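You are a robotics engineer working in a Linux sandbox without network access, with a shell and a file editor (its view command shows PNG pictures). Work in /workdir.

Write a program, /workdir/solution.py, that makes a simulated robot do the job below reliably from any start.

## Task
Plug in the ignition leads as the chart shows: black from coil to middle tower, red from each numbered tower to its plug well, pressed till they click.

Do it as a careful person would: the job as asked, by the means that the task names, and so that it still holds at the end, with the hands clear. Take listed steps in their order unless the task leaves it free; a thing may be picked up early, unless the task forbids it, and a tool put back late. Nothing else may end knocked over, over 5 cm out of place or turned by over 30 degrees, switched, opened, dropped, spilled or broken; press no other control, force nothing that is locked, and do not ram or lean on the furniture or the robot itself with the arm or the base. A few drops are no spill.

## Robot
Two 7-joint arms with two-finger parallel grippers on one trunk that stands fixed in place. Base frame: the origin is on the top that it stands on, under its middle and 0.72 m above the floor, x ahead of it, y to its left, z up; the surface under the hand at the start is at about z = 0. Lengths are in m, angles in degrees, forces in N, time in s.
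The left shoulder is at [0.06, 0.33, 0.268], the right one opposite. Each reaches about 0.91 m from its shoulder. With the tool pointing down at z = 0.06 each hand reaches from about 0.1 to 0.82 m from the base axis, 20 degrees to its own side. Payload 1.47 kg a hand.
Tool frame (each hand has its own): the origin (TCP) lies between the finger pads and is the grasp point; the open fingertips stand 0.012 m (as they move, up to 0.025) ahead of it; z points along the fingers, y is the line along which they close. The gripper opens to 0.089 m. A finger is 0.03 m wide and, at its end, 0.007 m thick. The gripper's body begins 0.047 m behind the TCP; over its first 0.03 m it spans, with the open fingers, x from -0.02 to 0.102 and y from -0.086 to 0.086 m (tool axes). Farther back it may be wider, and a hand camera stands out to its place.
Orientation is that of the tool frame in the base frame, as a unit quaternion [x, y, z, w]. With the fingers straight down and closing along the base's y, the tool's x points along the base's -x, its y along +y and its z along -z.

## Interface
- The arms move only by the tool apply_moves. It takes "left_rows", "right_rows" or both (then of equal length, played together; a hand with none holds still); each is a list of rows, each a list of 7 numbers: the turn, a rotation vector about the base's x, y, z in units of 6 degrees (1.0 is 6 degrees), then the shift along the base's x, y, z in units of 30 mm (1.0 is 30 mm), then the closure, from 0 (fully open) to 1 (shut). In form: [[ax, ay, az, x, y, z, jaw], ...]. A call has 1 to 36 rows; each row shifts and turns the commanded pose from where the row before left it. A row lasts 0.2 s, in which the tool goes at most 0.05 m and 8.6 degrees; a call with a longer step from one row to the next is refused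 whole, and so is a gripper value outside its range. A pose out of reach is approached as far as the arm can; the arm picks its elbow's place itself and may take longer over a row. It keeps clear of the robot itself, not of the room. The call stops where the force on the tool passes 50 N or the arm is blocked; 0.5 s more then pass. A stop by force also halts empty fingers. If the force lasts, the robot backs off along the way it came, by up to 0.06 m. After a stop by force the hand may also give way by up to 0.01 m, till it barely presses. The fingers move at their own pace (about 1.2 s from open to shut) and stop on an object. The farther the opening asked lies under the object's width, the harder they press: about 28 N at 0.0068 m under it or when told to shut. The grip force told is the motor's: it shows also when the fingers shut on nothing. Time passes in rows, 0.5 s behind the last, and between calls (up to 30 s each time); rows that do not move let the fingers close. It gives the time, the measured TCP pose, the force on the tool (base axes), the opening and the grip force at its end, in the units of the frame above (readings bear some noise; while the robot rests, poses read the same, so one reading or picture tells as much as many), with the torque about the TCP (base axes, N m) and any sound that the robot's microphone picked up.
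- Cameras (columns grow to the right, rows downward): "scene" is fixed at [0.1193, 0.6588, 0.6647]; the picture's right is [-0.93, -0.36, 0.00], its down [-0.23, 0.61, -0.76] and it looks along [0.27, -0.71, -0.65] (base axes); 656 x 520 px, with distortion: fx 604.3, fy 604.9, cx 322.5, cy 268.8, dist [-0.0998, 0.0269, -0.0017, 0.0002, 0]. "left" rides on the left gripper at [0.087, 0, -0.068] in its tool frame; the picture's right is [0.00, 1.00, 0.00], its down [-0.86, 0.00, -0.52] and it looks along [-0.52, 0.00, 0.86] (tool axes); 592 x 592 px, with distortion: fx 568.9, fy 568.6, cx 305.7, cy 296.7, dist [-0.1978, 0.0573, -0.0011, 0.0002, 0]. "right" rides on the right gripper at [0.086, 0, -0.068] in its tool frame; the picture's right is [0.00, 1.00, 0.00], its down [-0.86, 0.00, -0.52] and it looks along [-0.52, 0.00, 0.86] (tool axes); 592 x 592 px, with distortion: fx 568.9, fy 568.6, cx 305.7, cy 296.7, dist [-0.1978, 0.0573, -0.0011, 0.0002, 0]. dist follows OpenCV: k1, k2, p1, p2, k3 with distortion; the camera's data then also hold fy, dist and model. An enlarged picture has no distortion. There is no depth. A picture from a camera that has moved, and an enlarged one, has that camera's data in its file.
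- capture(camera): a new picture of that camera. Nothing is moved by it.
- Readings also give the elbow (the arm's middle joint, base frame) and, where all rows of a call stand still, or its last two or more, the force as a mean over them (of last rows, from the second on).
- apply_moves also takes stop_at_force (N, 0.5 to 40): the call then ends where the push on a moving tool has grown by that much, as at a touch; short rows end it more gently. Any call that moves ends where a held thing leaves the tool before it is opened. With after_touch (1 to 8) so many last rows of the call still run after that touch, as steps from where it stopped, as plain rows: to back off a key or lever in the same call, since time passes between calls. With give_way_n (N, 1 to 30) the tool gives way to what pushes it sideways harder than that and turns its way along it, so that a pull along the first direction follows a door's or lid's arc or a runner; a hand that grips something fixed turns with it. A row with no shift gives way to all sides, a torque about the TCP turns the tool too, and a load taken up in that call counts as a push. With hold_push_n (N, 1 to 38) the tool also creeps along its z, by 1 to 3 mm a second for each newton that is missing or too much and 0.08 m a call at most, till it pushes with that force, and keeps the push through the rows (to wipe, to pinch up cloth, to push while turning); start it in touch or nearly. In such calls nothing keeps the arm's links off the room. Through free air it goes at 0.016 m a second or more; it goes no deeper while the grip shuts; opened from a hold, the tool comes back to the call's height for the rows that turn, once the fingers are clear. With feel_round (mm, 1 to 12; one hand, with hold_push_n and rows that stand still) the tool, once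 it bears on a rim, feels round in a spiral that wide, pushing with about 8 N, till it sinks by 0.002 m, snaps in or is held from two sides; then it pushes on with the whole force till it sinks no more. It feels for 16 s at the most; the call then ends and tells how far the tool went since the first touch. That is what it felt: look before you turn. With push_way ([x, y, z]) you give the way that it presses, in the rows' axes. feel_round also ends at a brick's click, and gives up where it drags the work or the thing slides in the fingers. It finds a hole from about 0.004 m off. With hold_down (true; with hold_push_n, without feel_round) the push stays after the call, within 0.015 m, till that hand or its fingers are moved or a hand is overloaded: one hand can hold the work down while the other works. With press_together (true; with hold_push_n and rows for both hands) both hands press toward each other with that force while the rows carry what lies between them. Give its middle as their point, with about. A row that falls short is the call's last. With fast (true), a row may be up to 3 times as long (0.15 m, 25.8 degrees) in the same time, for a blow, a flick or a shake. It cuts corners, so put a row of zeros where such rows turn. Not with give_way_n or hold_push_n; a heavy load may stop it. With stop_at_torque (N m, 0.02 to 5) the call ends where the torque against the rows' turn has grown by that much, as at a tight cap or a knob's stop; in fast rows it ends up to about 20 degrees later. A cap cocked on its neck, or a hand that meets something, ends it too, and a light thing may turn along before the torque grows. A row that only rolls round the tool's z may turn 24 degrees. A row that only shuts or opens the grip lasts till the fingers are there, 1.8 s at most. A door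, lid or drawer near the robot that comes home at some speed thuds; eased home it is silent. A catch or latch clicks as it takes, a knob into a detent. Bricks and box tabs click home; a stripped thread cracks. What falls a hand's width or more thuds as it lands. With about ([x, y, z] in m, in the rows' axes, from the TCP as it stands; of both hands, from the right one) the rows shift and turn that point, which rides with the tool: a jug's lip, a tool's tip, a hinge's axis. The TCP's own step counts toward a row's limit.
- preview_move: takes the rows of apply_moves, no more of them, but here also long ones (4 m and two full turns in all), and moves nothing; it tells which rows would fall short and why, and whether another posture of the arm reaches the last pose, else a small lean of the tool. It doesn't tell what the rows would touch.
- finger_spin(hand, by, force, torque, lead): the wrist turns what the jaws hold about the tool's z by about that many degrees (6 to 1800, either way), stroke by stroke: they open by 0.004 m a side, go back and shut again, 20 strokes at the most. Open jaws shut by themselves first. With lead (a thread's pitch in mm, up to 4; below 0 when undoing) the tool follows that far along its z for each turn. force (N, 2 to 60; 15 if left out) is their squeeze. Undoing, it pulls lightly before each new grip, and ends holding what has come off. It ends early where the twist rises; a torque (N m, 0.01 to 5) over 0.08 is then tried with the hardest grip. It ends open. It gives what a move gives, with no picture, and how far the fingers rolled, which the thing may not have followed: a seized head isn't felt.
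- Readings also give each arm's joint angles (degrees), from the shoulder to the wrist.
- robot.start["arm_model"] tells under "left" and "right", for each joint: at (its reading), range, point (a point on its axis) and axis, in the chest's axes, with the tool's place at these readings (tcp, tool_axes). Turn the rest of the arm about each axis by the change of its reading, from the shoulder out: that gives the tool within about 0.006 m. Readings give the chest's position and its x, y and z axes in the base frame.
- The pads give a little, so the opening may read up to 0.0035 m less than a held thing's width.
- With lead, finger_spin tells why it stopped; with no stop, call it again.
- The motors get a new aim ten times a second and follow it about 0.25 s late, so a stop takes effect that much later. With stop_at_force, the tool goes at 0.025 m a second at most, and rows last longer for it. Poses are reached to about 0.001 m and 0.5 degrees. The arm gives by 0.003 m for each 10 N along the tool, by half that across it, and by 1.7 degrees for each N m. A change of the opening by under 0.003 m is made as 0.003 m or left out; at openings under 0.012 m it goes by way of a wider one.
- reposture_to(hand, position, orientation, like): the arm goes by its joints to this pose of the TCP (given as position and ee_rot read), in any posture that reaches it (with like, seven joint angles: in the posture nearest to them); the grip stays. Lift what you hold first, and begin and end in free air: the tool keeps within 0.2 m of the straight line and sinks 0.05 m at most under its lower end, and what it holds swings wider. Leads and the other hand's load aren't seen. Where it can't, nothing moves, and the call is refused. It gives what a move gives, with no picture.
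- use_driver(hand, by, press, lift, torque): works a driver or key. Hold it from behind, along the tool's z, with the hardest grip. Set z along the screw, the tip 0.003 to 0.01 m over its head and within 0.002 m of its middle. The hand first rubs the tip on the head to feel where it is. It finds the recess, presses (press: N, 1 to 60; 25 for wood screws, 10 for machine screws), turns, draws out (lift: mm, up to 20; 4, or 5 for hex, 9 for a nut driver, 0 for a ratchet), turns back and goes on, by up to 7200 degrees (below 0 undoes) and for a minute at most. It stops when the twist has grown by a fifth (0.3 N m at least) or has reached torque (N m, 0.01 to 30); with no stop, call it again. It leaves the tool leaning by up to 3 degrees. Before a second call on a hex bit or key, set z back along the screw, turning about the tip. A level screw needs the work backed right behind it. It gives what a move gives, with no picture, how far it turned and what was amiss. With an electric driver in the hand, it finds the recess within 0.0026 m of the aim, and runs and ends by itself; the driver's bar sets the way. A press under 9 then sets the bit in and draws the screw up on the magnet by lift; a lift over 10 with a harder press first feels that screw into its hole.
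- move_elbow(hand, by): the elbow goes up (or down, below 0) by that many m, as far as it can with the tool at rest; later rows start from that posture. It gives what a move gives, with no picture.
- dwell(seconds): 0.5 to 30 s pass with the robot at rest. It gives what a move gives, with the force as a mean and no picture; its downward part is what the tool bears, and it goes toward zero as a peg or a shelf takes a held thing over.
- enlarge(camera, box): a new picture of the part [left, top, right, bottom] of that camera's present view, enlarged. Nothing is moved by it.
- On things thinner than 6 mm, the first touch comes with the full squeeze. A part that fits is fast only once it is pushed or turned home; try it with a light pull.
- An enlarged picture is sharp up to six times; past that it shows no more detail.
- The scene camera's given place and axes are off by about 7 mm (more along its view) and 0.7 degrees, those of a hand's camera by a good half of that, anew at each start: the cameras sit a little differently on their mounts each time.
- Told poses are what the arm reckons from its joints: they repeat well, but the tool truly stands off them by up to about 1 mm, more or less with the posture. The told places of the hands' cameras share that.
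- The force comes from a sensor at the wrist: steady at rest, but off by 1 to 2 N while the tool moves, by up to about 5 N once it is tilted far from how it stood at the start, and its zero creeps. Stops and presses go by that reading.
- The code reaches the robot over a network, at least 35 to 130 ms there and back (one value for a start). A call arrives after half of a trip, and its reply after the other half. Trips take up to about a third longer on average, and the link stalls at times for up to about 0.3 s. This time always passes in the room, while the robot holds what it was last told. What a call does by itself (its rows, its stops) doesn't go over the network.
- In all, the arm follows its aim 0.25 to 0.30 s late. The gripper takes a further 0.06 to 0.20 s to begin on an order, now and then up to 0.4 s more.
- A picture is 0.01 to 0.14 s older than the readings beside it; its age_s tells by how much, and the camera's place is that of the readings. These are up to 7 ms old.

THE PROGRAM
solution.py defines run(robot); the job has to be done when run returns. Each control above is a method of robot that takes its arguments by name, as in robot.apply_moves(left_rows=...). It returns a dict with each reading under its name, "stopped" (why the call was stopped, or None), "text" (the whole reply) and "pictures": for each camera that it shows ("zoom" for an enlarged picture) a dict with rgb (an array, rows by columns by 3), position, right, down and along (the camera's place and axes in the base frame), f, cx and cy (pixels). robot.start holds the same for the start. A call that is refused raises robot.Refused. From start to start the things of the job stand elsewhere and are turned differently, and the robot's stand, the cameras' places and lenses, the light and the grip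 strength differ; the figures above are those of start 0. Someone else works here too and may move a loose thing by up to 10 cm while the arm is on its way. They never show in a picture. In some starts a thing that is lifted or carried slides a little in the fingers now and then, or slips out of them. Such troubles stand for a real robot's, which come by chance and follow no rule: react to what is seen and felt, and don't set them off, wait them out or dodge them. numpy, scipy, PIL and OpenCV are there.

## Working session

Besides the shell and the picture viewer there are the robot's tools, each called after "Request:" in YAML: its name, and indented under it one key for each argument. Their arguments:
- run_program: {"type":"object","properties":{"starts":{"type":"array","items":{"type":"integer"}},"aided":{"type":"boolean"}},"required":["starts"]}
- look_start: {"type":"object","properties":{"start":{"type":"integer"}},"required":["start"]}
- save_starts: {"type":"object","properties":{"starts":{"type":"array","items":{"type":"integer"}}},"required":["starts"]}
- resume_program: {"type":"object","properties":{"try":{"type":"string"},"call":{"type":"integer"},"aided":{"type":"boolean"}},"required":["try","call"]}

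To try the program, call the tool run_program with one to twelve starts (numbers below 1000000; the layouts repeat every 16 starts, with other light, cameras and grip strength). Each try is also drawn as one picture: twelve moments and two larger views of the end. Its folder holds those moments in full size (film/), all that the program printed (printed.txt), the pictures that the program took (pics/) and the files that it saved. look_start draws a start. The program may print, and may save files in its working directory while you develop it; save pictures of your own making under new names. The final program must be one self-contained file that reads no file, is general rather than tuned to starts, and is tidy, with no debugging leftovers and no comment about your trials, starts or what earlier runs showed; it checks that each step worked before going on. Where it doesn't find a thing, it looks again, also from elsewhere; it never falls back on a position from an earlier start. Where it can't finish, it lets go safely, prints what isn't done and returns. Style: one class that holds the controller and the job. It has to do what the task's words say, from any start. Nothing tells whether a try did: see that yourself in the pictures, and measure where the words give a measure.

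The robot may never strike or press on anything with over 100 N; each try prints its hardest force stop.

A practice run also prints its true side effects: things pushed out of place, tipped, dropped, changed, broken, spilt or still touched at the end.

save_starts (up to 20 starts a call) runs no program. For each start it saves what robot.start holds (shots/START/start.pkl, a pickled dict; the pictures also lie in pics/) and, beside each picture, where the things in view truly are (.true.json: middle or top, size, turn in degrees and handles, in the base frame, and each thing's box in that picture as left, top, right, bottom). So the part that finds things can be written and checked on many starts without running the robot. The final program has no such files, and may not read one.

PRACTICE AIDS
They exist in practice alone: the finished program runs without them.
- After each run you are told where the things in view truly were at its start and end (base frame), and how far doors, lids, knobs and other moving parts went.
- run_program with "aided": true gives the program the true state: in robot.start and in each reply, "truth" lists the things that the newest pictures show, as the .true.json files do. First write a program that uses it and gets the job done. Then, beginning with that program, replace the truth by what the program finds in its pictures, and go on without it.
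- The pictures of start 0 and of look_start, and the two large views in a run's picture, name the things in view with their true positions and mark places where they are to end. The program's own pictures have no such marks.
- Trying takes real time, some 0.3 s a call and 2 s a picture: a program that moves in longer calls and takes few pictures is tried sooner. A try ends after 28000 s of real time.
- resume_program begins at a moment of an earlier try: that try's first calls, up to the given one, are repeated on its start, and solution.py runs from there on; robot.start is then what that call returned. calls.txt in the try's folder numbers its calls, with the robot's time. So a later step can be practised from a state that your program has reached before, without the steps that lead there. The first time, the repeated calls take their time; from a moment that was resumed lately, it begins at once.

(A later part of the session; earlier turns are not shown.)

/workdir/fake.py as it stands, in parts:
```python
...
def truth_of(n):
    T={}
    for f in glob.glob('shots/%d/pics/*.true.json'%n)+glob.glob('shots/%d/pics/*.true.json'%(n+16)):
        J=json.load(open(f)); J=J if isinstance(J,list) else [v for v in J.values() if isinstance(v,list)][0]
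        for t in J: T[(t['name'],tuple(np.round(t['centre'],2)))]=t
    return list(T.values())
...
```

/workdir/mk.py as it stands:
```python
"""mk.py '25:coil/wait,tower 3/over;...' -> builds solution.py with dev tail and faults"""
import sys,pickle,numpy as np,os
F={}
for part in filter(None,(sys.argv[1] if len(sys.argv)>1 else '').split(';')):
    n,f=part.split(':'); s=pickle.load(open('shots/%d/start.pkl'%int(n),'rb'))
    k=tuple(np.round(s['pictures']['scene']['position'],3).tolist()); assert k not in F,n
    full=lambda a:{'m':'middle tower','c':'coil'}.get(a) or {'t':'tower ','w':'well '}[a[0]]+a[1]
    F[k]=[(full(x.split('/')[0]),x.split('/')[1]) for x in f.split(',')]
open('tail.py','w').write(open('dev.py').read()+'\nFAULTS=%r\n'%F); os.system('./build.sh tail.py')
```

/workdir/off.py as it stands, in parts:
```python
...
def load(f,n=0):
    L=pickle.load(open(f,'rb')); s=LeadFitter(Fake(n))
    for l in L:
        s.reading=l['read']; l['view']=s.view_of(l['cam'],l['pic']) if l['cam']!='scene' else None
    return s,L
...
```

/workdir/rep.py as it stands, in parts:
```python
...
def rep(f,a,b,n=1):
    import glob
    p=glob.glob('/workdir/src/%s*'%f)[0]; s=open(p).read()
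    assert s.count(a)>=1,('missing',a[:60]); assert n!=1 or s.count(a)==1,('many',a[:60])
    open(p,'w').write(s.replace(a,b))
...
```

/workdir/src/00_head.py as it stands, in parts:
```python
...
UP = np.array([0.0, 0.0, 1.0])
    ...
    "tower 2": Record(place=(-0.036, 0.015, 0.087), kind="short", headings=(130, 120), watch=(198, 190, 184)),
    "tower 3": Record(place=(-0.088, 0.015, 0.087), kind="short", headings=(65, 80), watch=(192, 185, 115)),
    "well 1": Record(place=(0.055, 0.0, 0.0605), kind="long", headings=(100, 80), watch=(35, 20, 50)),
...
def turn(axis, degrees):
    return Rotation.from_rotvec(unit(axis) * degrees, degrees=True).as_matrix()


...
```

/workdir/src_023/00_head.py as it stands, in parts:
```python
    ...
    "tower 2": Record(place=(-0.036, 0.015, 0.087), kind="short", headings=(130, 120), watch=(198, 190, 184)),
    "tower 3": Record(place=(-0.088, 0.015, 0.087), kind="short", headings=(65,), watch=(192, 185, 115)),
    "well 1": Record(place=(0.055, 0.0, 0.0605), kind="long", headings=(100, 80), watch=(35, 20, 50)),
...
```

```bash
cd /workdir && cat fake2.py; cat fake.py | head -120; python3 - <<'E'
import json,glob
for n in range(16):
    f=sorted(glob.glob(f'/workdir/shots/{n}/pics/*scene*.true.json'))
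    T=json.load(open(f[0]))
    T=T if isinstance(T,list) else T.get('things',T)
    print(n,[ (t.get('name'),t.get('middle') or t.get('top'),t.get('turn')) for t in T if 'rig' in str(t.get('name')) or 'engine' in str(t.get('name'))])
E
```

```text
"""dry runs on random rig poses, with modelled refusals"""
import os
os.environ['OMP_NUM_THREADS']=os.environ['OPENBLAS_NUM_THREADS']='1'
from fake import *
import re,fake,io,contextlib
from multiprocessing import Pool
def reposture_to(r,hand,position,like,orientation):
    s=r.s; q=np.radians(like); A=s.forward(hand,q)[3][0]; m=s.balls(hand,q)[0][0]
    if np.linalg.norm(m[18]+.05*A[5]-s.arms[hand].points[0]+.2*UP)<.361: s.notes.append('~'); raise r.Refused('no')
    return r.put(hand,q)
KinRobot.reposture_to=reposture_to
class Dry2(Dry):
    def cable_runs(s,v): return []
    def find_rig(s): s.rig=copy.deepcopy(s.true_rig); s.first_rig=s.rig; s.rig_is_sure=True
    def watch(s,h,name): pass
    def check_sockets(s): pass
    def run(s): all(s.fit_lead(l) for l in LEADS)
    def attempt(s,step,*a):
        try: step(*a)
        except (RuntimeError,s.robot.Refused) as e: s.setbacks+=1; s.notes.append('<%s>'%str(e).replace('no way for the ','NW ').replace(' hand to carry its boot','')[:40])
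    def hand_back(s): s.notes.append('BACK'); super().hand_back()
    def lay_down(s,lead):
        if any(s.held.values()): s.notes.append('LAY')
        super().lay_down(lead)
def make(k):
    g=np.random.default_rng(k); s=Dry2([0,2,3,7,10,14,15,12,13][k%9]); s.seats={}; s.random=np.random.default_rng(k)
    new=Record(place=np.array([g.uniform(.375,.455) if k<100 else g.uniform(.37,.405),np.clip(g.normal(0,.08),-.16,.16),0]),axes=turn(UP,g.uniform(-103,-75)))
    if k>=200: n=new.axes[:,1]; new.place[0]=(g.uniform(.385,.405)-new.place[1]*n[1])/n[0]
    T=new.axes@s.true_rig.axes.T
    for b in s.B:
        b.place=T@(b.place-s.true_rig.place)+new.place; b.axis=T@b.axis; b.place[0]=max(b.place[0],.11)
    s.true_rig=new; return s
def one(k):
    s=make(k); t=time.time()
    with contextlib.redirect_stdout(io.StringIO()): s.run()
    return '%d %s %s %d %s %ds'%(k,'ok' if len(s.plugged)==8 else 'FAIL',(s.true_rig.place[:2]*1000).round(),heading_of(s.true_rig.axes[:,0]),re.sub(r'tw-?\d+ |[RL] [lr] |mr cl |w\d t\d ?','',' '.join(s.notes).replace('~ ','~'))[:200],time.time()-t)
if __name__=='__main__':
    for o in Pool(2).imap(one,eval(sys.argv[1])): print(o,flush=True)
"""kinematic dry run of the job: no physics, perception from the truth"""
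from off import *
import json,copy,os
def truth_of(n):
    T={}
    for f in glob.glob('shots/%d/pics/*.true.json'%n)+glob.glob('shots/%d/pics/*.true.json'%(n+16)):
        J=json.load(open(f)); J=J if isinstance(J,list) else [v for v in J.values() if isinstance(v,list)][0]
        for t in J: T[(t['name'],tuple(np.round(t['centre'],2)))]=t
    return list(T.values())
class KinRobot:
    class Refused(Exception): pass
    def __init__(r,n): r.start=pickle.load(open('shots/%d/start.pkl'%n,'rb')); r.state={k:v for k,v in r.start.items()}; r.state['stopped']=None; r.n=0; r.log=[]
    def put(r,h,q):
        (p,),(R,)=r.s.forward(h,q)[:2]; r.state=dict(r.state); r.n+=1
        r.state.update({h+'_position':p,h+'_ee_rot':Rotation.from_matrix(R).as_quat(),h+'_joint angles':np.degrees(q)}); r.log.append((h,np.degrees(q).round())); return r.state
    def reposture_to(r,hand,position,like,orientation): return r.put(hand,np.radians(like))
    def dwell(r,seconds): return r.state
    def apply_moves(r,**k):
        for h in HANDS:
            if h+'_rows' in k:
                q=np.radians(r.state[h+'_joint angles']); (p,),(R,)=r.s.forward(h,q)[:2]
                for row in k[h+'_rows']:
                    p=p+np.array(row[3:6])*.03; R=Rotation.from_rotvec(np.array(row[:3])*6,degrees=True).as_matrix()@R
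                    Q=r.s.solve(h,p,R,q[None])[0]
                    if len(Q): q=Q[0]
                r.put(h,q); r.state[h+'_width']=max(.0167,.0888*(1-row[6]))
        return r.state
class Dry(LeadFitter):
    def __init__(s,n):
        r=KinRobot(n); super().__init__(r); r.s=s; T=truth_of(n); s.notes=[]
        g=[t for t in T if 'rig' in t['name']][0]; s.true_rig=Record(place=np.array(g['centre'])*[1,1,0],axes=turn(UP,g['yaw']))
        s.B=s.distinct([Record(score=.7,**vars(b)) for b in true_boots(T)])
    def view_of(s,h,p): return s.look(h)
    def look(s,h,box=None):
        p,R=s.pose(h); return Record(hand=h,tip_weight=.3,place=p+R@CAMERA_PLACE,colour=np.ones((2,2,3)),free=np.ones((2,2)))
    def look_at(s,h,*a):
        v=super().look_at(h,*a)
        if v is None: s.notes.append('nolook %s %s'%(h,np.round(a[2])))
        return v
    def spot_rig(s,v): return copy.deepcopy(s.true_rig)
    def fit_rig(s,*a,**k): return copy.deepcopy(s.true_rig)
    def lying_boots(s,v,kind): return [b for b in s.B if b.kind==kind and b.place[2]<.03 and v.hand=='left']
    def crowding(s,v,b): return s.random.uniform(0,.1)
    def fit_boot(s,v,b,*a): return b
    def laid_flat(s,b,v): return b
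    def boots_around(s,v,kind,place):
        hb=s.held_boot(OTHER[v.hand]); d=turn(UP,s.random.normal(0,8))@unit(-s.pose(OTHER[v.hand])[1][:,0]*[1,1,0]); k=kind=='black'; t=np.radians(41 if k else 15)
        return [Record(kind=kind,score=.7,place=hb.place+d*(.247 if k else .22)-UP*(.07 if k else .17),axis=d*np.sin(t)-UP*np.cos(t))]
    def take(s,h,b,*a):
        ok=super().take(h,b,*a); s.notes.append('%s%s'%(h[0].upper() if b.place[2]<.03 else h[0],'' if ok else '!'))
        if ok and hasattr(b,'lead'): s.B=[o for o in s.B if o.lead!=b.lead]
        return ok
    def aim(s,h,name): pass
    def approach(s,*a):
        t=super().approach(*a)
        if t and t[2]: s.notes.append('tw%d'%t[2])
        return t
    verbose=False
    def plan(s,h,stops,ahead=()):
        r=super().plan(h,stops,ahead); stops=[*stops,*ahead]
        if s.verbose:
            import inspect; who=[f.function for f in inspect.stack()[1:4]]
            def d(st):
                z=st.axes[:,2]; y=st.axes[:,1]; hd=heading_of(np.cross(y,UP)); return '%s h%.0f l%.0f'%((st.place*100).round(),hd,np.degrees(np.arctan2(z@turn(UP,hd)[:,0],-z[2])))
            if r is None:
                keep=copy.deepcopy(s.random)
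                print('FAIL',h,who,np.degrees(s.joints(h)).round())
                for st in stops: print('    ',d(st),len(s.postures_at(h,st,s.joints(h)[None])[0]),len(s.postures_at(h,s.stop(st.place,st.axes),s.joints(h)[None])[0]))
                s.random=keep
            elif s.verbose>1: print('ok',h,who,'%.1f'%r.cost,d(stops[0]),np.degrees(r.postures[0]).round(),np.degrees(r.postures[-1]).round())
        return r
    def enter(s,h,name): s.shift(h,-(HOVER+.005)*UP,pace=.004)
    def check_sockets(s): s.survey()
    def looking_at(s,*a): s.la=a[1:]; return super().looking_at(*a)
    def watch(s,h,name):
        super().watch(h,name)
        if abs(s.la[1]-heading_of(s.rig.axes[:,0])-SOCKETS[name].watch[0])>1: s.notes.append('watch%s'%np.round(s.la))
    def press_home(s,h,name,rest):
        p,R=s.pose(h); ok=s.go_straight(h,p-UP*(KINDS[SOCKETS[name].kind].tip_length),R,pace=.01)
        s.notes.append(name[0]+name[-1]+('' if ok else '!')); s.seats[name]=np.degrees(s.joints(h)).round(); return True
if __name__=='__main__':
    for n in map(int,sys.argv[1:]):
        s=Dry(n); s.verbose=int(os.environ.get('V',0)); s.seats={}; t=time.time()
        try: s.run()
        except RuntimeError as e: s.notes.append(str(e))
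        print(n,len(s.B),s.true_rig.place[:2],round(heading_of(s.true_rig.axes[:,0])),' '.join(s.notes),'calls',s.robot.n,'%.0fs'%(time.time()-t),flush=True)
        if len(sys.argv)==2:
            for k,v in s.seats.items(): print(k,v)
0 [('ignition rig', None, None)]
1 [('ignition rig', None, None)]
2 [('ignition rig', None, None)]
3 [('ignition rig', None, None)]
4 [('ignition rig', None, None)]
5 [('ignition rig', None, None)]
6 [('ignition rig', None, None)]
7 [('ignition rig', None, None)]
8 [('ignition rig', None, None)]
9 [('ignition rig', None, None)]
10 [('ignition rig', None, None)]
11 [('ignition rig', None, None)]
12 [('ignition rig', None, None)]
13 [('ignition rig', None, None)]
14 [('ignition rig', None, None)]
15 [('ignition rig', None, None)]
```

```bash
cd /workdir && cat src/10_motion.py src/50_take.py
```

```text
    # ------------------------------------------------------------------ straight moves

    def pose(self, hand):
        return (np.array(self.reading[hand + "_position"]),
                Rotation.from_quat(self.reading[hand + "_ee_rot"]).as_matrix())

    def joints(self, hand):
        return np.radians(self.reading[hand + "_joint angles"])

    def force(self, hand):
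        return np.array(self.reading[hand + "_wrist_force"])

    def shift(self, hand, by, spin=(0, 0, 0), pace=0.03, **options):
        """Shift and turn the commanded pose, by at most `pace` metres a row."""
        by, spin = np.asarray(by, float), np.asarray(spin, float)
        count = int(np.clip(np.ceil(max(np.linalg.norm(by) / pace, np.linalg.norm(spin) / 7)), 1, 36))
        row = [*(spin / count / 6).tolist(), *(by / count / 0.03).tolist(), self.jaw[hand]]
        self.reading = self.robot.apply_moves(**{hand + "_rows": [row] * count}, **options)
        return not self.reading["stopped"]

    def go_straight(self, hand, place, axes, **options):
        """Move in a line; tells whether the hand got there."""
        now, now_axes = self.pose(hand)
        self.shift(hand, place - now, turn_between(now_axes, axes), **options)
        return self.is_at(hand, place, axes)

    def is_at(self, hand, place, axes, within=0.003):
        now, now_axes = self.pose(hand)
        return (np.linalg.norm(place - now) < within
                and np.linalg.norm(turn_between(now_axes, axes)) < 700 * within)

    def set_opening(self, hand, opening):
        jaw = float(1 - opening / FULL_OPENING)
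        if jaw != self.jaw[hand]:
            self.jaw[hand] = jaw
            self.shift(hand, (0, 0, 0))

    # ------------------------------------------------------------------ the arms and the room

    def read_arm(self, hand):
        start = self.robot.start
        model, chest = start["arm_model"][hand], np.array(start["chest axes"])
        points = np.array(model["point"] + [model["tcp"]]) @ chest + start["chest position"]
        axes = unit(np.array(model["axis"]) @ chest)
        low, high = np.radians(np.clip(np.transpose(model["range"]), -MOST_BEND, MOST_BEND))
        return Record(zero=np.radians(model["at"]), low=low, high=high, points=points, axes=axes,
                      cross=np.array([np.cross(np.eye(3), axis) for axis in axes]),
                      tool=Rotation.from_matrix((np.array(model["tool_axes"]) @ chest).T).as_matrix())

    def forward(self, hand, postures):
        """For many postures: the TCP, the tool's axes, and each joint's point and axis."""
        arm = self.arms[hand]
        angles = (np.atleast_2d(postures) - arm.zero)[:, :, None, None]
        turns = np.eye(3) + np.sin(angles) * arm.cross + (1 - np.cos(angles)) * (arm.cross @ arm.cross)
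        frame = np.tile(np.eye(3), (len(angles), 1, 1))
        point = np.tile(arm.points[0], (len(angles), 1))
        points, axes = [], []
        for joint in range(7):
            points.append(point)
            axes.append(frame @ arm.axes[joint])
            frame = frame @ turns[:, joint]
            point = point + frame @ (arm.points[joint + 1] - arm.points[joint])
        return point, frame @ arm.tool, np.stack(points, 1), np.stack(axes, 1)

    def solve(self, hand, place, axes, seeds):
        """The postures that the seeds lead to at a pose, and how far each is from being singular."""
        arm, postures = self.arms[hand], seeds
        for _ in range(22):
            tcp, tool, points, joint_axes = self.forward(hand, postures)
            miss = np.hstack([place - tcp, 0.3 * np.radians(turn_between(tool, axes))])
            effect = np.concatenate([np.cross(joint_axes, tcp[:, None] - points), 0.3 * joint_axes], 2)
            normal = effect.transpose(0, 2, 1) @ effect
            step = (effect @ np.linalg.solve(normal + 1e-4 * np.eye(6), miss[..., None]))[..., 0]
            step /= np.maximum(1, np.abs(step).max(1, keepdims=True) / 0.6)
            postures = np.clip(postures + step, arm.low + 0.08, arm.high - 0.08)
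        there = np.linalg.norm(miss, axis=1) < 1e-3
        return postures[there], np.sqrt(np.abs(np.linalg.eigvalsh(normal[there])[:, 0]))

    def balls(self, hand, postures):
        """Balls that cover the hand, the forearm and the upper arm: their middles and radii."""
        tcp, tool, points, axes = self.forward(hand, postures)
        shoulder, elbow, wrist = points[:, 1], points[:, 3], points[:, 5]
        crook = wrist + axes[:, 4] * ((elbow - wrist) * axes[:, 4]).sum(1, keepdims=True)
        links = [wrist + share * (crook - wrist) for share in (0, 0.25, 0.5, 0.75)]
        links += [elbow, (elbow + shoulder) / 2]
        on_hand = tcp[:, None] + HAND_BALLS[:, :3] @ tool.transpose(0, 2, 1)
        return (np.concatenate([on_hand, np.stack(links, 1)], 1),
                np.r_[HAND_BALLS[:, 3], 0.075, 0.06, 0.06, 0.075, 0.09, 0.075])

    def room_distance(self, points):
        """How far points are from the table, the robot's mast, the rig, what stands beside it, the chart
        and the wall."""
        gaps = [points[..., 2],
                box_distance(points, (-0.05, 0, 0), (0.11, 0.05, 0.13)),
                box_distance(points, (-0.1, 0, 0.5), (0.1, 0.03, 0.5))]
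        if self.rig:
            local = (points - self.rig.place) @ self.rig.axes
            gaps += [box_distance(local, *RIG_BASE), rig_parts_distance(local)]
            first = self.first_rig or self.rig
            aside, behind, height = np.moveaxis((points - first.place) @ first.axes - (0, 0.045, 0), -1, 0)
            gaps += [np.maximum(0.44 - np.abs(aside), height - 0.08),
                     np.maximum(0.47 * height - 0.883 * behind, height - 0.27), 0.22 - behind]
        return np.min(gaps, 0)

    def clearance(self, hand, postures, things, margin=0.0):
        """Each posture's least gap to the robot itself and, beyond a margin, to the room and to
        `things` (balls)."""
        middles, radii = self.balls(hand, postures)
        gaps = [self.room_distance(middles) - radii - margin]
        for side in HANDS:
            offset = middles[:, :-4] - self.arms[side].points[0]
            offset[..., 2] = np.maximum(offset[..., 2], 0)
            gaps.append(np.linalg.norm(offset, axis=-1) - 0.064 - radii[:-4])
        gaps.append(np.linalg.norm(middles[:, -6:-2] - middles[:, 11:12], axis=-1) - 0.075)
        if len(things):
            square = ((middles ** 2).sum(-1)[..., None] - 2 * middles @ things[:, :3].T
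                      + (things[:, :3] ** 2).sum(-1))
            gaps.append((np.sqrt(np.abs(square)) - things[:, 3]).min(-1) - radii - margin)
        return np.hstack(gaps).min(1)

    def other_arm(self, hand):
        middles, radii = self.balls(OTHER[hand], self.joints(OTHER[hand]))
        return np.c_[middles[0], radii + 0.005]

    # ------------------------------------------------------------------ planned moves

    @staticmethod
    def stop(place, axes, things=(), margin=None, play=0.0):
        """A pose on a route, and what to keep off on the way there. With a `margin` the way may be any
        that keeps so far off; without, it is a line. The tool may stand about `play` degrees otherwise."""
        return Record(place=np.asarray(place, float), axes=axes, things=things, margin=margin, play=play)

    def likeness_to_refused(self, hand, postures):
        return ramp(np.abs(postures[..., None, :] - self.refused[hand]).max(-1), 0.6, 0.2).sum(-1)

    def postures_at(self, hand, stop, near):
        """Different postures that reach a stop clear of everything, the easiest first, and their discomfort."""
        arm, near = self.arms[hand], np.atleast_2d(near)
        low = np.maximum(arm.low, np.radians([-90, -70, -120, 20, -175, -95, -175]))
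        high = np.minimum(arm.high, np.radians([130, 70, 120, 175, 175, 130, 175]))
        around = self.random.choice(near, 120) + self.random.normal(0, 0.3, (120, 7))
        seeds = np.vstack([near, around, self.random.uniform(low, high, (250, 7))])
        swings = Rotation.from_rotvec(self.random.normal(0, stop.play, (len(seeds), 3)), degrees=True)
        postures, ease = self.solve(hand, stop.place, swings.as_matrix() @ stop.axes, seeds)
        if not len(postures):
            return postures, ease
        gap = self.clearance(hand, postures, stop.things)
        room = np.minimum(postures - arm.low, arm.high - postures)
        _, tool, points, _ = self.forward(hand, postures)
        elbow, swing = points[:, 3, 2], np.linalg.norm(turn_between(stop.axes, tool), axis=1)
        fold = np.linalg.norm(self.balls(hand, postures)[0][:, -4] - arm.points[0] + 0.15 * UP, axis=1)
        cost = (1.5 * ramp(room, 0.4, 0.08).sum(1) ** 2 + 2 * ramp(elbow, 0.52, 0.25)
                + ramp(ease, 0.08, 0.02) + 0.5 * ramp(gap, 0.03, 0) + (swing / 30) ** 2
                + ramp(np.abs(postures[:, [0, 2]]), 1.7, 3).sum(1) + 2 * ramp(postures[:, 3], 2.6, 3.1) ** 2
                + 3 * ramp(fold, 0.365, 0.335) + 5 * self.likeness_to_refused(hand, postures))
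        chosen = []
        for index in np.argsort(cost):
            if gap[index] > 0 and (np.abs(postures[chosen] - postures[index]).max(1) > 0.15).all():
                chosen.append(index)
        return postures[chosen], cost[chosen]

    def keeps_line(self, hand, starts, ends):
        """For pairs of postures: whether turning the joints evenly keeps the tool near its line."""
        (first, first_axes), (last, last_axes) = self.forward(hand, starts)[:2], self.forward(hand, ends)[:2]
        good = np.abs(starts[:, None, :4] - ends[:, :4]).max(-1) < 1.2
        for share in (0.5, 0.25, 0.75):
            a, b = np.nonzero(good)
            if len(a):
                tcp, tool = self.forward(hand, starts[a] + share * (ends[b] - starts[a]))[:2]
                off = tcp - first[a] - share * (last[b] - first[a])
                swing = turn_between(first_axes[a], tool) - share * turn_between(first_axes[a], last_axes[b])
                good[a, b] = ((np.linalg.norm(off, axis=1) < 0.02 + 0.2 * np.linalg.norm(last[b] - first[a], axis=1))
                              & (np.linalg.norm(swing, axis=1) < 18))
        return good

    def leg_is_clear(self, hand, start, end, stop):
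        """Whether turning the joints evenly keeps the arm clear, by a margin that grows from both ends."""
        if stop.margin == ANY_WAY:
            return True
        postures = np.linspace(start, end, 4 + int(np.abs(end - start).max() / 0.08))
        tcp = self.forward(hand, postures)[0]
        from_ends = np.linalg.norm(tcp - tcp[[0, -1], None], axis=-1, keepdims=True).min(0)
        gap = self.clearance(hand, postures, stop.things, np.minimum(0.25 * from_ends, stop.margin or 0))
        return gap.min() >= min(0.0, gap[0] - 0.003)

    def plan(self, hand, stops, ahead=()):
        """The easiest chain of postures through the stops that leaves a way on through the stops
        `ahead`, and its cost, or None."""
        count, stops = len(stops), [*stops, *ahead]
        layers, costs = [self.joints(hand)[None]], []
        weight = np.array([1, 1, 0.8, 0.8, 0.5, 0.6, 0.4])
        for stop in stops:
            postures, discomfort = self.postures_at(hand, stop, layers[-1])
            if not len(postures):
                return None
            travel = np.linalg.norm((layers[-1][:, None] - postures) * weight, axis=-1)
            effort = 0.5 * travel
            if stop.margin is None:
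                effort = np.where(self.keeps_line(hand, layers[-1], postures), travel ** 2, np.inf)
            reached = np.flatnonzero(np.isfinite(effort).any(0))[:150]
            if not len(reached):
                return None
            costs.append((effort + (0.3 if stop.play else 1) * discomfort)[:, reached])
            layers.append(postures[reached])
        checked = set()
        for _ in range(250):
            total, back = np.zeros(1), []
            for cost in costs:
                back.append((total[:, None] + cost).argmin(0))
                total = (total[:, None] + cost).min(0)
            if not np.isfinite(total.min()):
                return None
            chain = [total.argmin()]
            for best in reversed(back):
                chain.insert(0, best[chain[0]])
            for leg, (a, b) in enumerate(zip(chain, chain[1:])):
                if (leg, a, b) not in checked:
                    if not self.leg_is_clear(hand, layers[leg][a], layers[leg + 1][b], stops[leg]):
                        costs[leg][a, b] = np.inf
                        costs[leg][:, b] += 0.05
                        break
                    checked.add((leg, a, b))
            else:
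                postures = [layer[index] for layer, index in zip(layers[1:], chain[1:])]
                return Record(legs=list(zip(stops[:count], postures)), cost=total.min())
        return None

    def go_by_joints(self, hand, posture):
        """Turn the joints evenly to a posture; tells whether the arm took it."""
        start = self.joints(hand)
        count = int(np.ceil(np.abs((posture - start) / [1, 1, 1.2, 1.2, 2, 1.5, 2.8]).max() + 1e-6))
        for share in np.arange(1, count + 1) / count:
            target = start + share * (posture - start)
            (place,), (axes,) = self.forward(hand, target)[:2]
            try:
                self.reading = self.robot.reposture_to(
                    hand=hand, position=place.tolist(), like=np.degrees(target).tolist(),
                    orientation=Rotation.from_matrix(axes).as_quat().tolist())
            except self.robot.Refused:
                self.refused[hand] = np.vstack([self.refused[hand], posture])
                return False
            self.check_grips()
            if not self.is_at(hand, place, axes, 0.015):
                raise RuntimeError(f"the {hand} arm did not get to its place")
            if np.abs(self.joints(hand) - target).max() > 0.5:
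                return False
        return True

    def follow(self, hand, route, plan_afresh):
        """Go by a route, and by a new one whenever the arm does not take a posture as planned; tells
        whether the hand got through."""
        for _ in range(8):
            if not route:
                break
            for stop, posture in route.legs:
                if not self.go_by_joints(hand, posture):
                    if stop.margin is None:
                        (place,), (axes,) = self.forward(hand, posture)[:2]
                        self.go_straight(hand, place, axes, pace=0.01, stop_at_force=10)
                        self.check_grips()
                    break
            goal = route.legs[-1][0]
            if self.is_at(hand, goal.place, goal.axes, 0.015):
                return True
            route = plan_afresh()
        return False

    def stops_along(self, poses, things, play, count):
        """Stops along the lines from each pose to the next, at least `count` a line. The poses
        themselves are to be met exactly."""
< truncated lines 271-370 >
...l(self.plan_carry, hand, pose, onward)
        self.hanging = np.zeros((0, 4))
        if not self.follow(hand, plan(), plan):
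            self.dead_ends += 1
            raise RuntimeError(f"no way for the {hand} hand to carry its boot")

    def carry_both(self, ways):
        """Take each hand to the first pose of its way, by turns, so that the cable stays slack."""
        starts = {hand: self.pose(hand) for hand in HANDS}
        count = 1 + int(max(np.linalg.norm((ways[hand][0][0] - starts[hand][0])[:2]) for hand in HANDS) / 0.09)
        for share in np.arange(1, count + 1) / count:
            poses = {hand: pose_between(starts[hand], ways[hand][0], share) for hand in HANDS}
            first = min(HANDS, key=lambda hand: np.linalg.norm(poses[hand][0] - self.pose(OTHER[hand])[0]))
            if not self.plan_carry(first, poses[first], ()):
                first = OTHER[first]
            for hand in (first, OTHER[first]):
                self.carry(hand, poses[hand], ways[hand][int(share):])

    @staticmethod
    def grasp_pose(boot, side, twist, back=0.0):
        """The pose that grips a boot from a side, or that stands `back` from there. `twist` rolls,
        pitches and yaws the hand about the grip. The boot goes as deep in as the table allows."""
        axes = (frame_of(boot.axis, side) @ Rotation.from_rotvec(twist, degrees=True).as_matrix()
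                @ frame_of(GRIP.axis, GRIP_SIDE).T)
        place = boot.place - GRIP_BACK * boot.axis - axes @ (GRIP.place - GRIP_BACK * GRIP.axis)
        lowest = min((place + (FINGER_CORNERS + [0, 0.015, 0]) * [1, way, 1] @ axes.T)[:, 2].min() for way in (1, -1))
        return place + (back - min(lowest, 0.0015)) * axes @ GRIP_SIDE, axes

    def approach(self, hand, boot, side, twists, onward):
        """Bring the open fingers before a boot, if it can be in a posture from which the `onward` poses
        can follow; tells with which twist, or None if there is no way."""
        options = []
        for twist in twists:
            before, grasp = self.grasp_pose(boot, side, twist, 0.05), self.grasp_pose(boot, side, twist)
            lifted = grasp[0] + 0.05 * UP, grasp[1]
            stops = [self.stop(*grasp, self.other_arm(hand)), self.stop(*lifted)]
            for count in sorted({len(onward), 1, 0}, reverse=True):
                then = stops + self.stops_along([lifted, *onward[:count]], (), *LOOSELY)
                plan = partial(self.plan_travel, hand, *before, then)
                route = plan()
                if route:
                    options.append(Record(cost=route.cost + 0.03 * np.linalg.norm(twist) - 4 * count,
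                                          twist=twist, route=route, plan=plan))
                    break
            if len(options) == 2:
                break
        best = cheapest(options)
        return best.twist if best and self.follow(hand, best.route, best.plan) else None

    def see_near(self, hand, boot, view, doubt):
        """A boot before the fingers, as their camera sees it. It may be off by `doubt` along the sight
        of the earlier view."""
        near = self.look(hand)
        near.tip_weight = view.tip_weight
        boot = self.fit_boot([near], boot, view.place - boot.place, (0.003, 0.003, doubt), (5, 8))
        boot = self.fit_boot([near], boot, near.place - boot.place, (0.002, 0.002, 0.006), (3, 6))
        if boot.place[2] < BODY_RADIUS + 0.002 and abs(boot.axis[2]) < 0.1:
            boot = self.fit_boot([near], self.laid_flat(boot, near), UP, (0.002, 0.001, 0), (3, 0))
        if boot.score < LEAST_SCORE:
            self.shift(hand, 0.03 * self.pose(hand)[1] @ GRIP_SIDE)
            raise RuntimeError("the boot is not where it was seen")
        return boot

    def part_neighbours(self, hand, boot, twist):
        """Set the shut fingers down ahead of a lying boot, and open them to push the leads beside it away."""
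        ahead = Record(place=boot.place + (KINDS[boot.kind].tip_length + 0.038) * boot.axis, axis=boot.axis)
        before = self.pose(hand)
        self.set_opening(hand, 0)
        if self.go_straight(hand, *self.grasp_pose(ahead, UP, twist, 0.025), pace=0.005, stop_at_force=6):
            self.go_straight(hand, *self.grasp_pose(ahead, UP, twist), pace=0.005, stop_at_force=6)
            self.set_opening(hand, 0.065)
            self.shift(hand, 0.03 * UP, pace=0.01)
        self.go_straight(hand, *before, pace=0.012)

    def take(self, hand, boot, view, side, twists, onward, crowded=False):
        """Grip a boot that a view shows; tells whether there was a way to it."""
        opening = 0.023 if crowded else 0.029 if boot.place[2] < 0.04 else 0.04
        self.set_opening(hand, opening)
        twist = self.approach(hand, boot, side, twists, onward)
        if twist is None:
            return False
        if crowded:
            self.part_neighbours(hand, self.see_near(hand, boot, view, 0.01), twist)
            self.set_opening(hand, opening)
        for back, doubt in ((0.028, 0.01), (0.0, 0.002)):
            boot = self.see_near(hand, boot, view, doubt)
            if not self.go_straight(hand, *self.grasp_pose(boot, side, twist, back), pace=0.005, stop_at_force=6):
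                self.shift(hand, 0.05 * self.pose(hand)[1] @ GRIP_SIDE)
                raise RuntimeError(f"the {hand} hand did not get down to the boot")
        self.set_opening(hand, 0)
        self.note_grip(hand, boot, (1, 0, 1))
        self.check_grips()
        return True

    def crowding(self, view, boot):
        """How much lies beside a boot, where the fingers go."""
        layers = self.layers(view)
        along, across = np.meshgrid(np.linspace(-0.034, -0.01, 9), np.outer([1, -1], [0.013, 0.016, 0.019, 0.022]))
        pixels = self.on_boots(view, boot.place[None], boot.axis[None], along.ravel(), across.ravel())
        return read_pixels(layers["red"] + layers["brass"] + 0.3 * layers["dark"], pixels).mean()

    def cable_runs(self, views):
        """The points of each unbroken run of red cable on the table. A cable's bright ridge breaks where
        another lead lies over it."""
        grid = cv2.resize(TABLE_GRID, None, fx=4, fy=4) + 0.005 * UP
        ridges = np.zeros(grid.shape[:2], bool)
        for view in views:
            red = cv2.erode(self.layers(view)["red"], np.ones((3, 3))) > 0.5
            bright = red * cv2.GaussianBlur(view.colour[..., 0], (0, 0), 0.7)
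            ridge = red & (cv2.morphologyEx(bright, cv2.MORPH_BLACKHAT, np.ones((25, 25))) < 0.07)
            ridges |= (self.sample(view, ridge * view.free, grid) > 0.7) & (grid[..., 1] * SIDE[view.hand] > 0)
        count, labels = cv2.connectedComponents(np.uint8(ridges), connectivity=4)
        return [grid[ridges][labels[ridges] == label] for label in range(1, count)]

    @staticmethod
    def may_be_covered(boot, runs):
        """Whether a red boot's cable is not seen to lie on top for most of its length."""
        reaches = [np.linalg.norm(run - boot.place + 0.047 * boot.axis, axis=1) for run in runs]
        reach = max((reach.max() for reach in reaches if reach.min() < 0.006), default=0)
        return KINDS[boot.kind].body == "red" and reach < 0.7 * KINDS[boot.kind].lead_length

    def pick_up(self, lead):
        """Take the handiest boot of a lead off the table."""
        options, views = [], self.survey()
        self.check_rig(views)
        runs = self.cable_runs(views)
        for view in views:
            for hand in HANDS:
                for boot in self.lying_boots(view, SOCKETS[lead[hand]].kind):
                    tries = sum(np.linalg.norm(boot.place - place) < 0.01 for place in self.tried)
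                    cost = (10 * self.crowding(view, boot) - 5 * boot.score - 2 * SIDE[hand] * boot.axis[1]
                            + 5 * abs(boot.place[0] - 0.28) + 1.4 * self.may_be_covered(boot, runs) + 1.5 * tries)
                    options += [Record(cost=cost + 0.4 * abs(yaw), hand=hand, boot=boot, view=view, twist=(0, 0, yaw))
                                for yaw in (0, 4, -4, 10, -10, 18, -18)]
        for option in sorted(options, key=lambda option: option.cost):
            hand = option.hand
            grasp = self.stop(*self.grasp_pose(option.boot, UP, option.twist))
            if not len(self.postures_at(hand, grasp, self.joints(hand))[0]):
                continue
            self.park(OTHER[hand])
            self.tried.append(option.boot.place)
            onward = [self.showing_pose(hand, lead), *self.way_to_socket(hand, lead)]
            crowded = self.setbacks and self.crowding(option.view, option.boot) > 0.08
            if self.take(hand, option.boot, option.view, UP, [option.twist], onward, crowded):
                self.shift(hand, 0.05 * UP, pace=0.012)
                self.check_grips()
                return
        raise RuntimeError("no boot of the lead lies where a hand can take it")

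    def showing_place(self, hand):
        """Where a hand's boot is while the lead is handed over, in front of the rig."""
        middle = self.rig.place - 0.15 * self.rig.axes[:, 1]
        middle = middle - self.rig.axes[:, 0] * (middle[1] / self.rig.axes[1, 0] + 0.11 * SIDE[hand])
        return np.r_[max(middle[0], 0.27), middle[1], 0.16]

    def showing_pose(self, hand, lead):
        shape = KINDS[SOCKETS[lead[hand]].kind]
        return self.holding_pose(hand, self.showing_place(hand) + shape.sag * UP,
                                 90 - 90 * SIDE[hand], shape.showing_tilt)

    def take_hanging(self, hand, lead):
        """Hold the lead up with the other hand, and take the boot that hangs free."""
        holder, kind = OTHER[hand], SOCKETS[lead[hand]].kind
        self.park(hand)
        if not self.is_at(holder, *self.showing_pose(holder, lead), 0.01):
            self.choose_way(holder, lead, self.showing_pose(holder, lead))
            self.carry(holder, self.showing_pose(holder, lead), self.way_to_socket(holder, lead))
        self.reading = self.robot.dwell(seconds=8)
        self.check_grips()
        boot = Record(place=self.showing_place(hand), axis=-UP)
        inward = heading_of(self.pose(holder)[0] - boot.place)
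        self.hanging = cable_balls(self.held_boot(holder), boot, kind, 0.03)
        for swing, distance, lean in ((-50, 0.24, 15), (-20, 0.3, 0), (40, 0.3, 20)):
            view = self.look_at(hand, boot.place, distance, inward + swing * SIDE[hand], lean)
            found = [other for other in (self.boots_around(view, kind, boot.place) if view else ())
                     if other.place[2] > 0.05 and np.linalg.norm(other.place - self.pose(holder)[0]) > 0.1]
            if found:
                boot = max(found, key=lambda other: other.score - 2 * abs(other.place[2] - boot.place[2]))
                self.hanging = cable_balls(self.held_boot(holder), boot, kind, 0.02)
                side = 0.3 * UP - turn(UP, inward)[:, 0]
                if self.take(hand, boot, view, side, ROLLS, self.way_to_socket(hand, lead)):
                    self.handover = hand, {either: [self.pose(either)] for either in HANDS}, self.hanging
                    return
        raise RuntimeError("the free boot is not where a hand can take it")

    def hand_back(self):
        """Take a lead back to where it was handed over, and let one boot hang free again."""
        taker, ways, cable = self.handover
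        self.carry_both(ways)
        self.let_go(taker)
        self.hanging = cable
        self.park(taker)

    def may_be_loose_end(self, boot, root):
        """Whether a boot can be the free one of the lead that is plugged in at `root`. That one leans on
        its tip where it meets the table, while those of the other leads lie flat."""
        reach = boot.place - root
        others_lie = sum(SOCKETS[name].kind == boot.kind for name in set(SOCKETS) - self.plugged) > 1
        lies_flat = boot.place[2] < 0.035 and boot.axis[2] > -0.35
        return (0.06 < np.linalg.norm(reach) < KINDS[boot.kind].lead_length and boot.axis @ unit(reach) > -0.3
                and not (others_lie and lies_flat)
                and all(np.linalg.norm(boot.place - self.socket(name)) > 0.016 for name in self.plugged))

    def loose_ends(self, hand, name, root):
        """Look for the free boot of a lead that is plugged in at `root`: around the rig, then at and in
        its own socket. Yields each likely boot with the view that shows it."""
        kind, mouth = SOCKETS[name].kind, self.socket(name)
        level = np.r_[root[:2], 0.22 - KINDS[kind].sag]
        sights = [(level - self.rig.axes @ (aside * SIDE[hand], front, 0), 0.33, heading * SIDE[hand], lean)
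                  for aside, front, heading, lean in LOOSE_VIEWS]
        sights.append((mouth + 0.02 * UP, 0.24, heading_of(self.rig.axes[:, 0]) + self.heading[name], 30))
        for sight in sights:
            view = self.look_at(hand, *sight)
            for boot in self.boots_around(view, kind, sight[0]) if view else ():
                if self.may_be_loose_end(boot, root):
                    yield boot, view
        if view:
            view.tip_weight = 0
            standing = Record(kind=kind, place=mouth + 0.006 * UP, axis=-UP)
            boot = self.fit_boot([view], standing, view.place - mouth, (0.004, 0.002, 0), (8, 5))
            if boot.score > LEAST_SCORE:
                yield boot, view

    def take_loose_end(self, hand, lead):
        """Take the free boot of a lead whose other boot is plugged in."""
        name = lead[hand]
        side = UP - 0.5 * self.rig.axes @ turn(UP, self.heading[name])[:, 0]
        self.park(OTHER[hand])
        self.reading = self.robot.dwell(seconds=8)
        for boot, view in self.loose_ends(hand, name, self.socket(lead[OTHER[hand]])):
            if self.take(hand, boot, view, side, ROLLS, self.way_to_socket(hand, lead)):
                if not self.tip_is_in(hand, name):
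                    self.shift(hand, max(0.125 - boot.place[2], 0.01) * UP, pace=0.005, stop_at_force=8)
                    self.check_grips()
                return
        raise RuntimeError("the loose boot is not where a hand can take it")

    def lay_down(self, lead):
        """Set what the hands hold down on the table in front of the rig."""
        if all(self.held.values()):
            self.hand_back()
        for hand in filter(self.held.get, HANDS):
            if lead[OTHER[hand]] in self.plugged:
                place, axes = self.pose(hand)
                place = place - (0.13 + (place - self.rig.place) @ self.rig.axes[:, 1]) * self.rig.axes[:, 1]
            else:
                self.carry(hand, self.showing_pose(hand, lead))
                lower = self.showing_place(hand) + (0, 0.11 * SIDE[hand], -0.095)
                place, axes = self.holding_pose(hand, lower, 90 - 90 * SIDE[hand], 90)
            self.carry(hand, (place, axes))
            self.shift(hand, (0.032 - place[2]) * UP, pace=0.005, stop_at_force=5)
            self.let_go(hand)
```

```bash
cd /workdir && cat > t_rigs.py <<'E'
from fake import *
for n in range(16):
    g=[t for t in truth_of(n) if 'rig' in t['name']][0]; A=turn(UP,g['yaw']); c=np.array(g['centre'])*[1,1,0]
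    print(n,c[:2],g['yaw'],round(c@A[:,1],3), (c+A@(-.088,.015,0))[:2].round(3))
E
python3 t_rigs.py; cat rep.py; python3 - <<'E'
import sys; sys.path.insert(0,'/workdir')
import os; os.chdir('/workdir')
from rep import *
rep('00','headings=(65, 80), watch=(192','headings=(65,), watch=(192')
E
python3 mk.py; cat g*.txt | tail -40
```

```text
0 [0.42 0.06] -100.0 0.403 [0.45 0.14]
1 [ 0.42 -0.01] -86.0 0.423 [0.43 0.08]
2 [ 0.4  -0.04] -90.0 0.403 [0.42 0.04]
3 [0.41 0.02] -92.0 0.414 [0.43 0.11]
4 [ 0.38 -0.15] -95.0 0.392 [ 0.4  -0.06]
5 [ 0.45 -0.04] -95.0 0.454 [0.47 0.05]
6 [0.41 0.02] -85.0 0.414 [0.42 0.11]
7 [ 0.4  -0.01] -83.0 0.397 [0.41 0.08]
8 [0.4  0.01] -97.0 0.391 [0.42 0.1 ]
9 [ 0.45 -0.04] -81.0 0.438 [0.45 0.05]
10 [0.42 0.02] -75.0 0.414 [0.41 0.11]
11 [0.4  0.03] -80.0 0.401 [0.4  0.12]
12 [0.42 0.09] -84.0 0.431 [0.43 0.17]
13 [0.41 0.14] -78.0 0.431 [0.41 0.23]
14 [ 0.43 -0.02] -100.0 0.432 [0.47 0.06]
15 [ 0.42 -0.01] -96.0 0.415 [0.44 0.08]
import re
def rep(f,a,b,n=1):
    import glob
    p=glob.glob('/workdir/src/%s*'%f)[0]; s=open(p).read()
    assert s.count(a)>=1,('missing',a[:60]); assert n!=1 or s.count(a)==1,('many',a[:60])
    open(p,'w').write(s.replace(a,b))
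def setdef(f,name,text):
    """replace method/function `name` (with its decorator) by text"""
    import glob
    p=glob.glob('/workdir/src/%s*'%f)[0]; L=open(p).read().split('\n')
    i=[k for k,l in enumerate(L) if re.match(r'(    )?def %s\('%name,l)]; assert len(i)==1,(name,i); i=i[0]
    ind=len(L[i])-len(L[i].lstrip()); j=i+1
    while j<len(L) and (not L[j].strip() or len(L[j])-len(L[j].lstrip())>ind): j+=1
    while not L[j-1].strip(): j-=1
    if L[i-1].strip().startswith('@'): i-=1
    new=text.strip('\n').split('\n') if text.strip() else []
    if not new: j+=1
    open(p,'w').write('\n'.join(L[:i]+new+L[j:]))
1509 solution.py
120 ok [400.  74.] -95  66s
121 ok [392. -46.] -79 <the right hand did not get down to the b>  64s
122 ok [399. -38.] -92 <NW left> mr <NW left> cl w1! ~t1 85s
123 ok [394. -29.] -96 <the left hand did not get down to the bo>  59s
102 FAIL [376. 160.] -79 ~~~~~w3 <NW left> <NW left> <NW left> <NW left> <NW left> <NW left> <NW left> <NW left> LAY ~ 89s
111 ok [375. -67.] -88  72s
122 ok [399. -38.] -92  59s
101 ok [ 403. -160.] -81 ~~~~~~~~R! <NW right>  220s
200 ok [390. -34.] -102 <the left hand did not get down to the bo>  64s
201 ok [397. -49.] -89 mr ~~~cl  72s
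202 ok [415. -58.] -80  81s
203 ok [391. -28.] -100 <the right hand did not get down to the b>  80s
204 ok [390.  13.] -85  61s
205 FAIL [368. 150.] -79 <no boot of the lead lies where a hand ca> <no boot of the lead lies where a hand ca> <no boot of the lead lies where a hand ca> <no boot of the lead lies where a hand ca> <no boot of the lead lies wh 9s
206 ok [407.  -7.] -75 mr ~cl  85s
207 ok [ 431. -126.] -78  78s
208 ok [ 384. -121.] -97  86s
209 ok [391. -28.] -83  79s
210 ok [396. -43.] -91  79s
211 ok [401.  -2.] -97  104s
212 ok [ 402. -113.] -89  122s
213 ok [391. -79.] -91  89s
214 ok [416.  24.] -101  87s
215 ok [423. -28.] -75  73s
216 ok [406. 160.] -93  102s
217 ok [408. -51.] -82  74s
218 ok [415. -70.] -80  84s
219 ok [419. -51.] -80  76s
220 ok [421. -38.] -77 <the right hand did not get down to the b>  80s
221 ok [412. -20.] -77  72s
222 ok [396.  74.] -82  78s
223 ok [399. -59.] -84  76s
224 ok [389.  -5.] -85  67s
225 ok [ 430. -100.] -75 w1! t1 106s
226 FAIL [380. 138.] -76 w3 <NW left> <NW left> <NW left> <NW left> <NW left> <NW left> <NW left> <NW left> LAY 98s
227 ok [405.  62.] -98  92s
228 ok [390.  49.] -88  83s
229 ok [413.  51.] -102  81s
230 ok [419. -18.] -77  73s
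231 ok [422. 160.] -98 ~~~~~~~~L! ~ 284s
```

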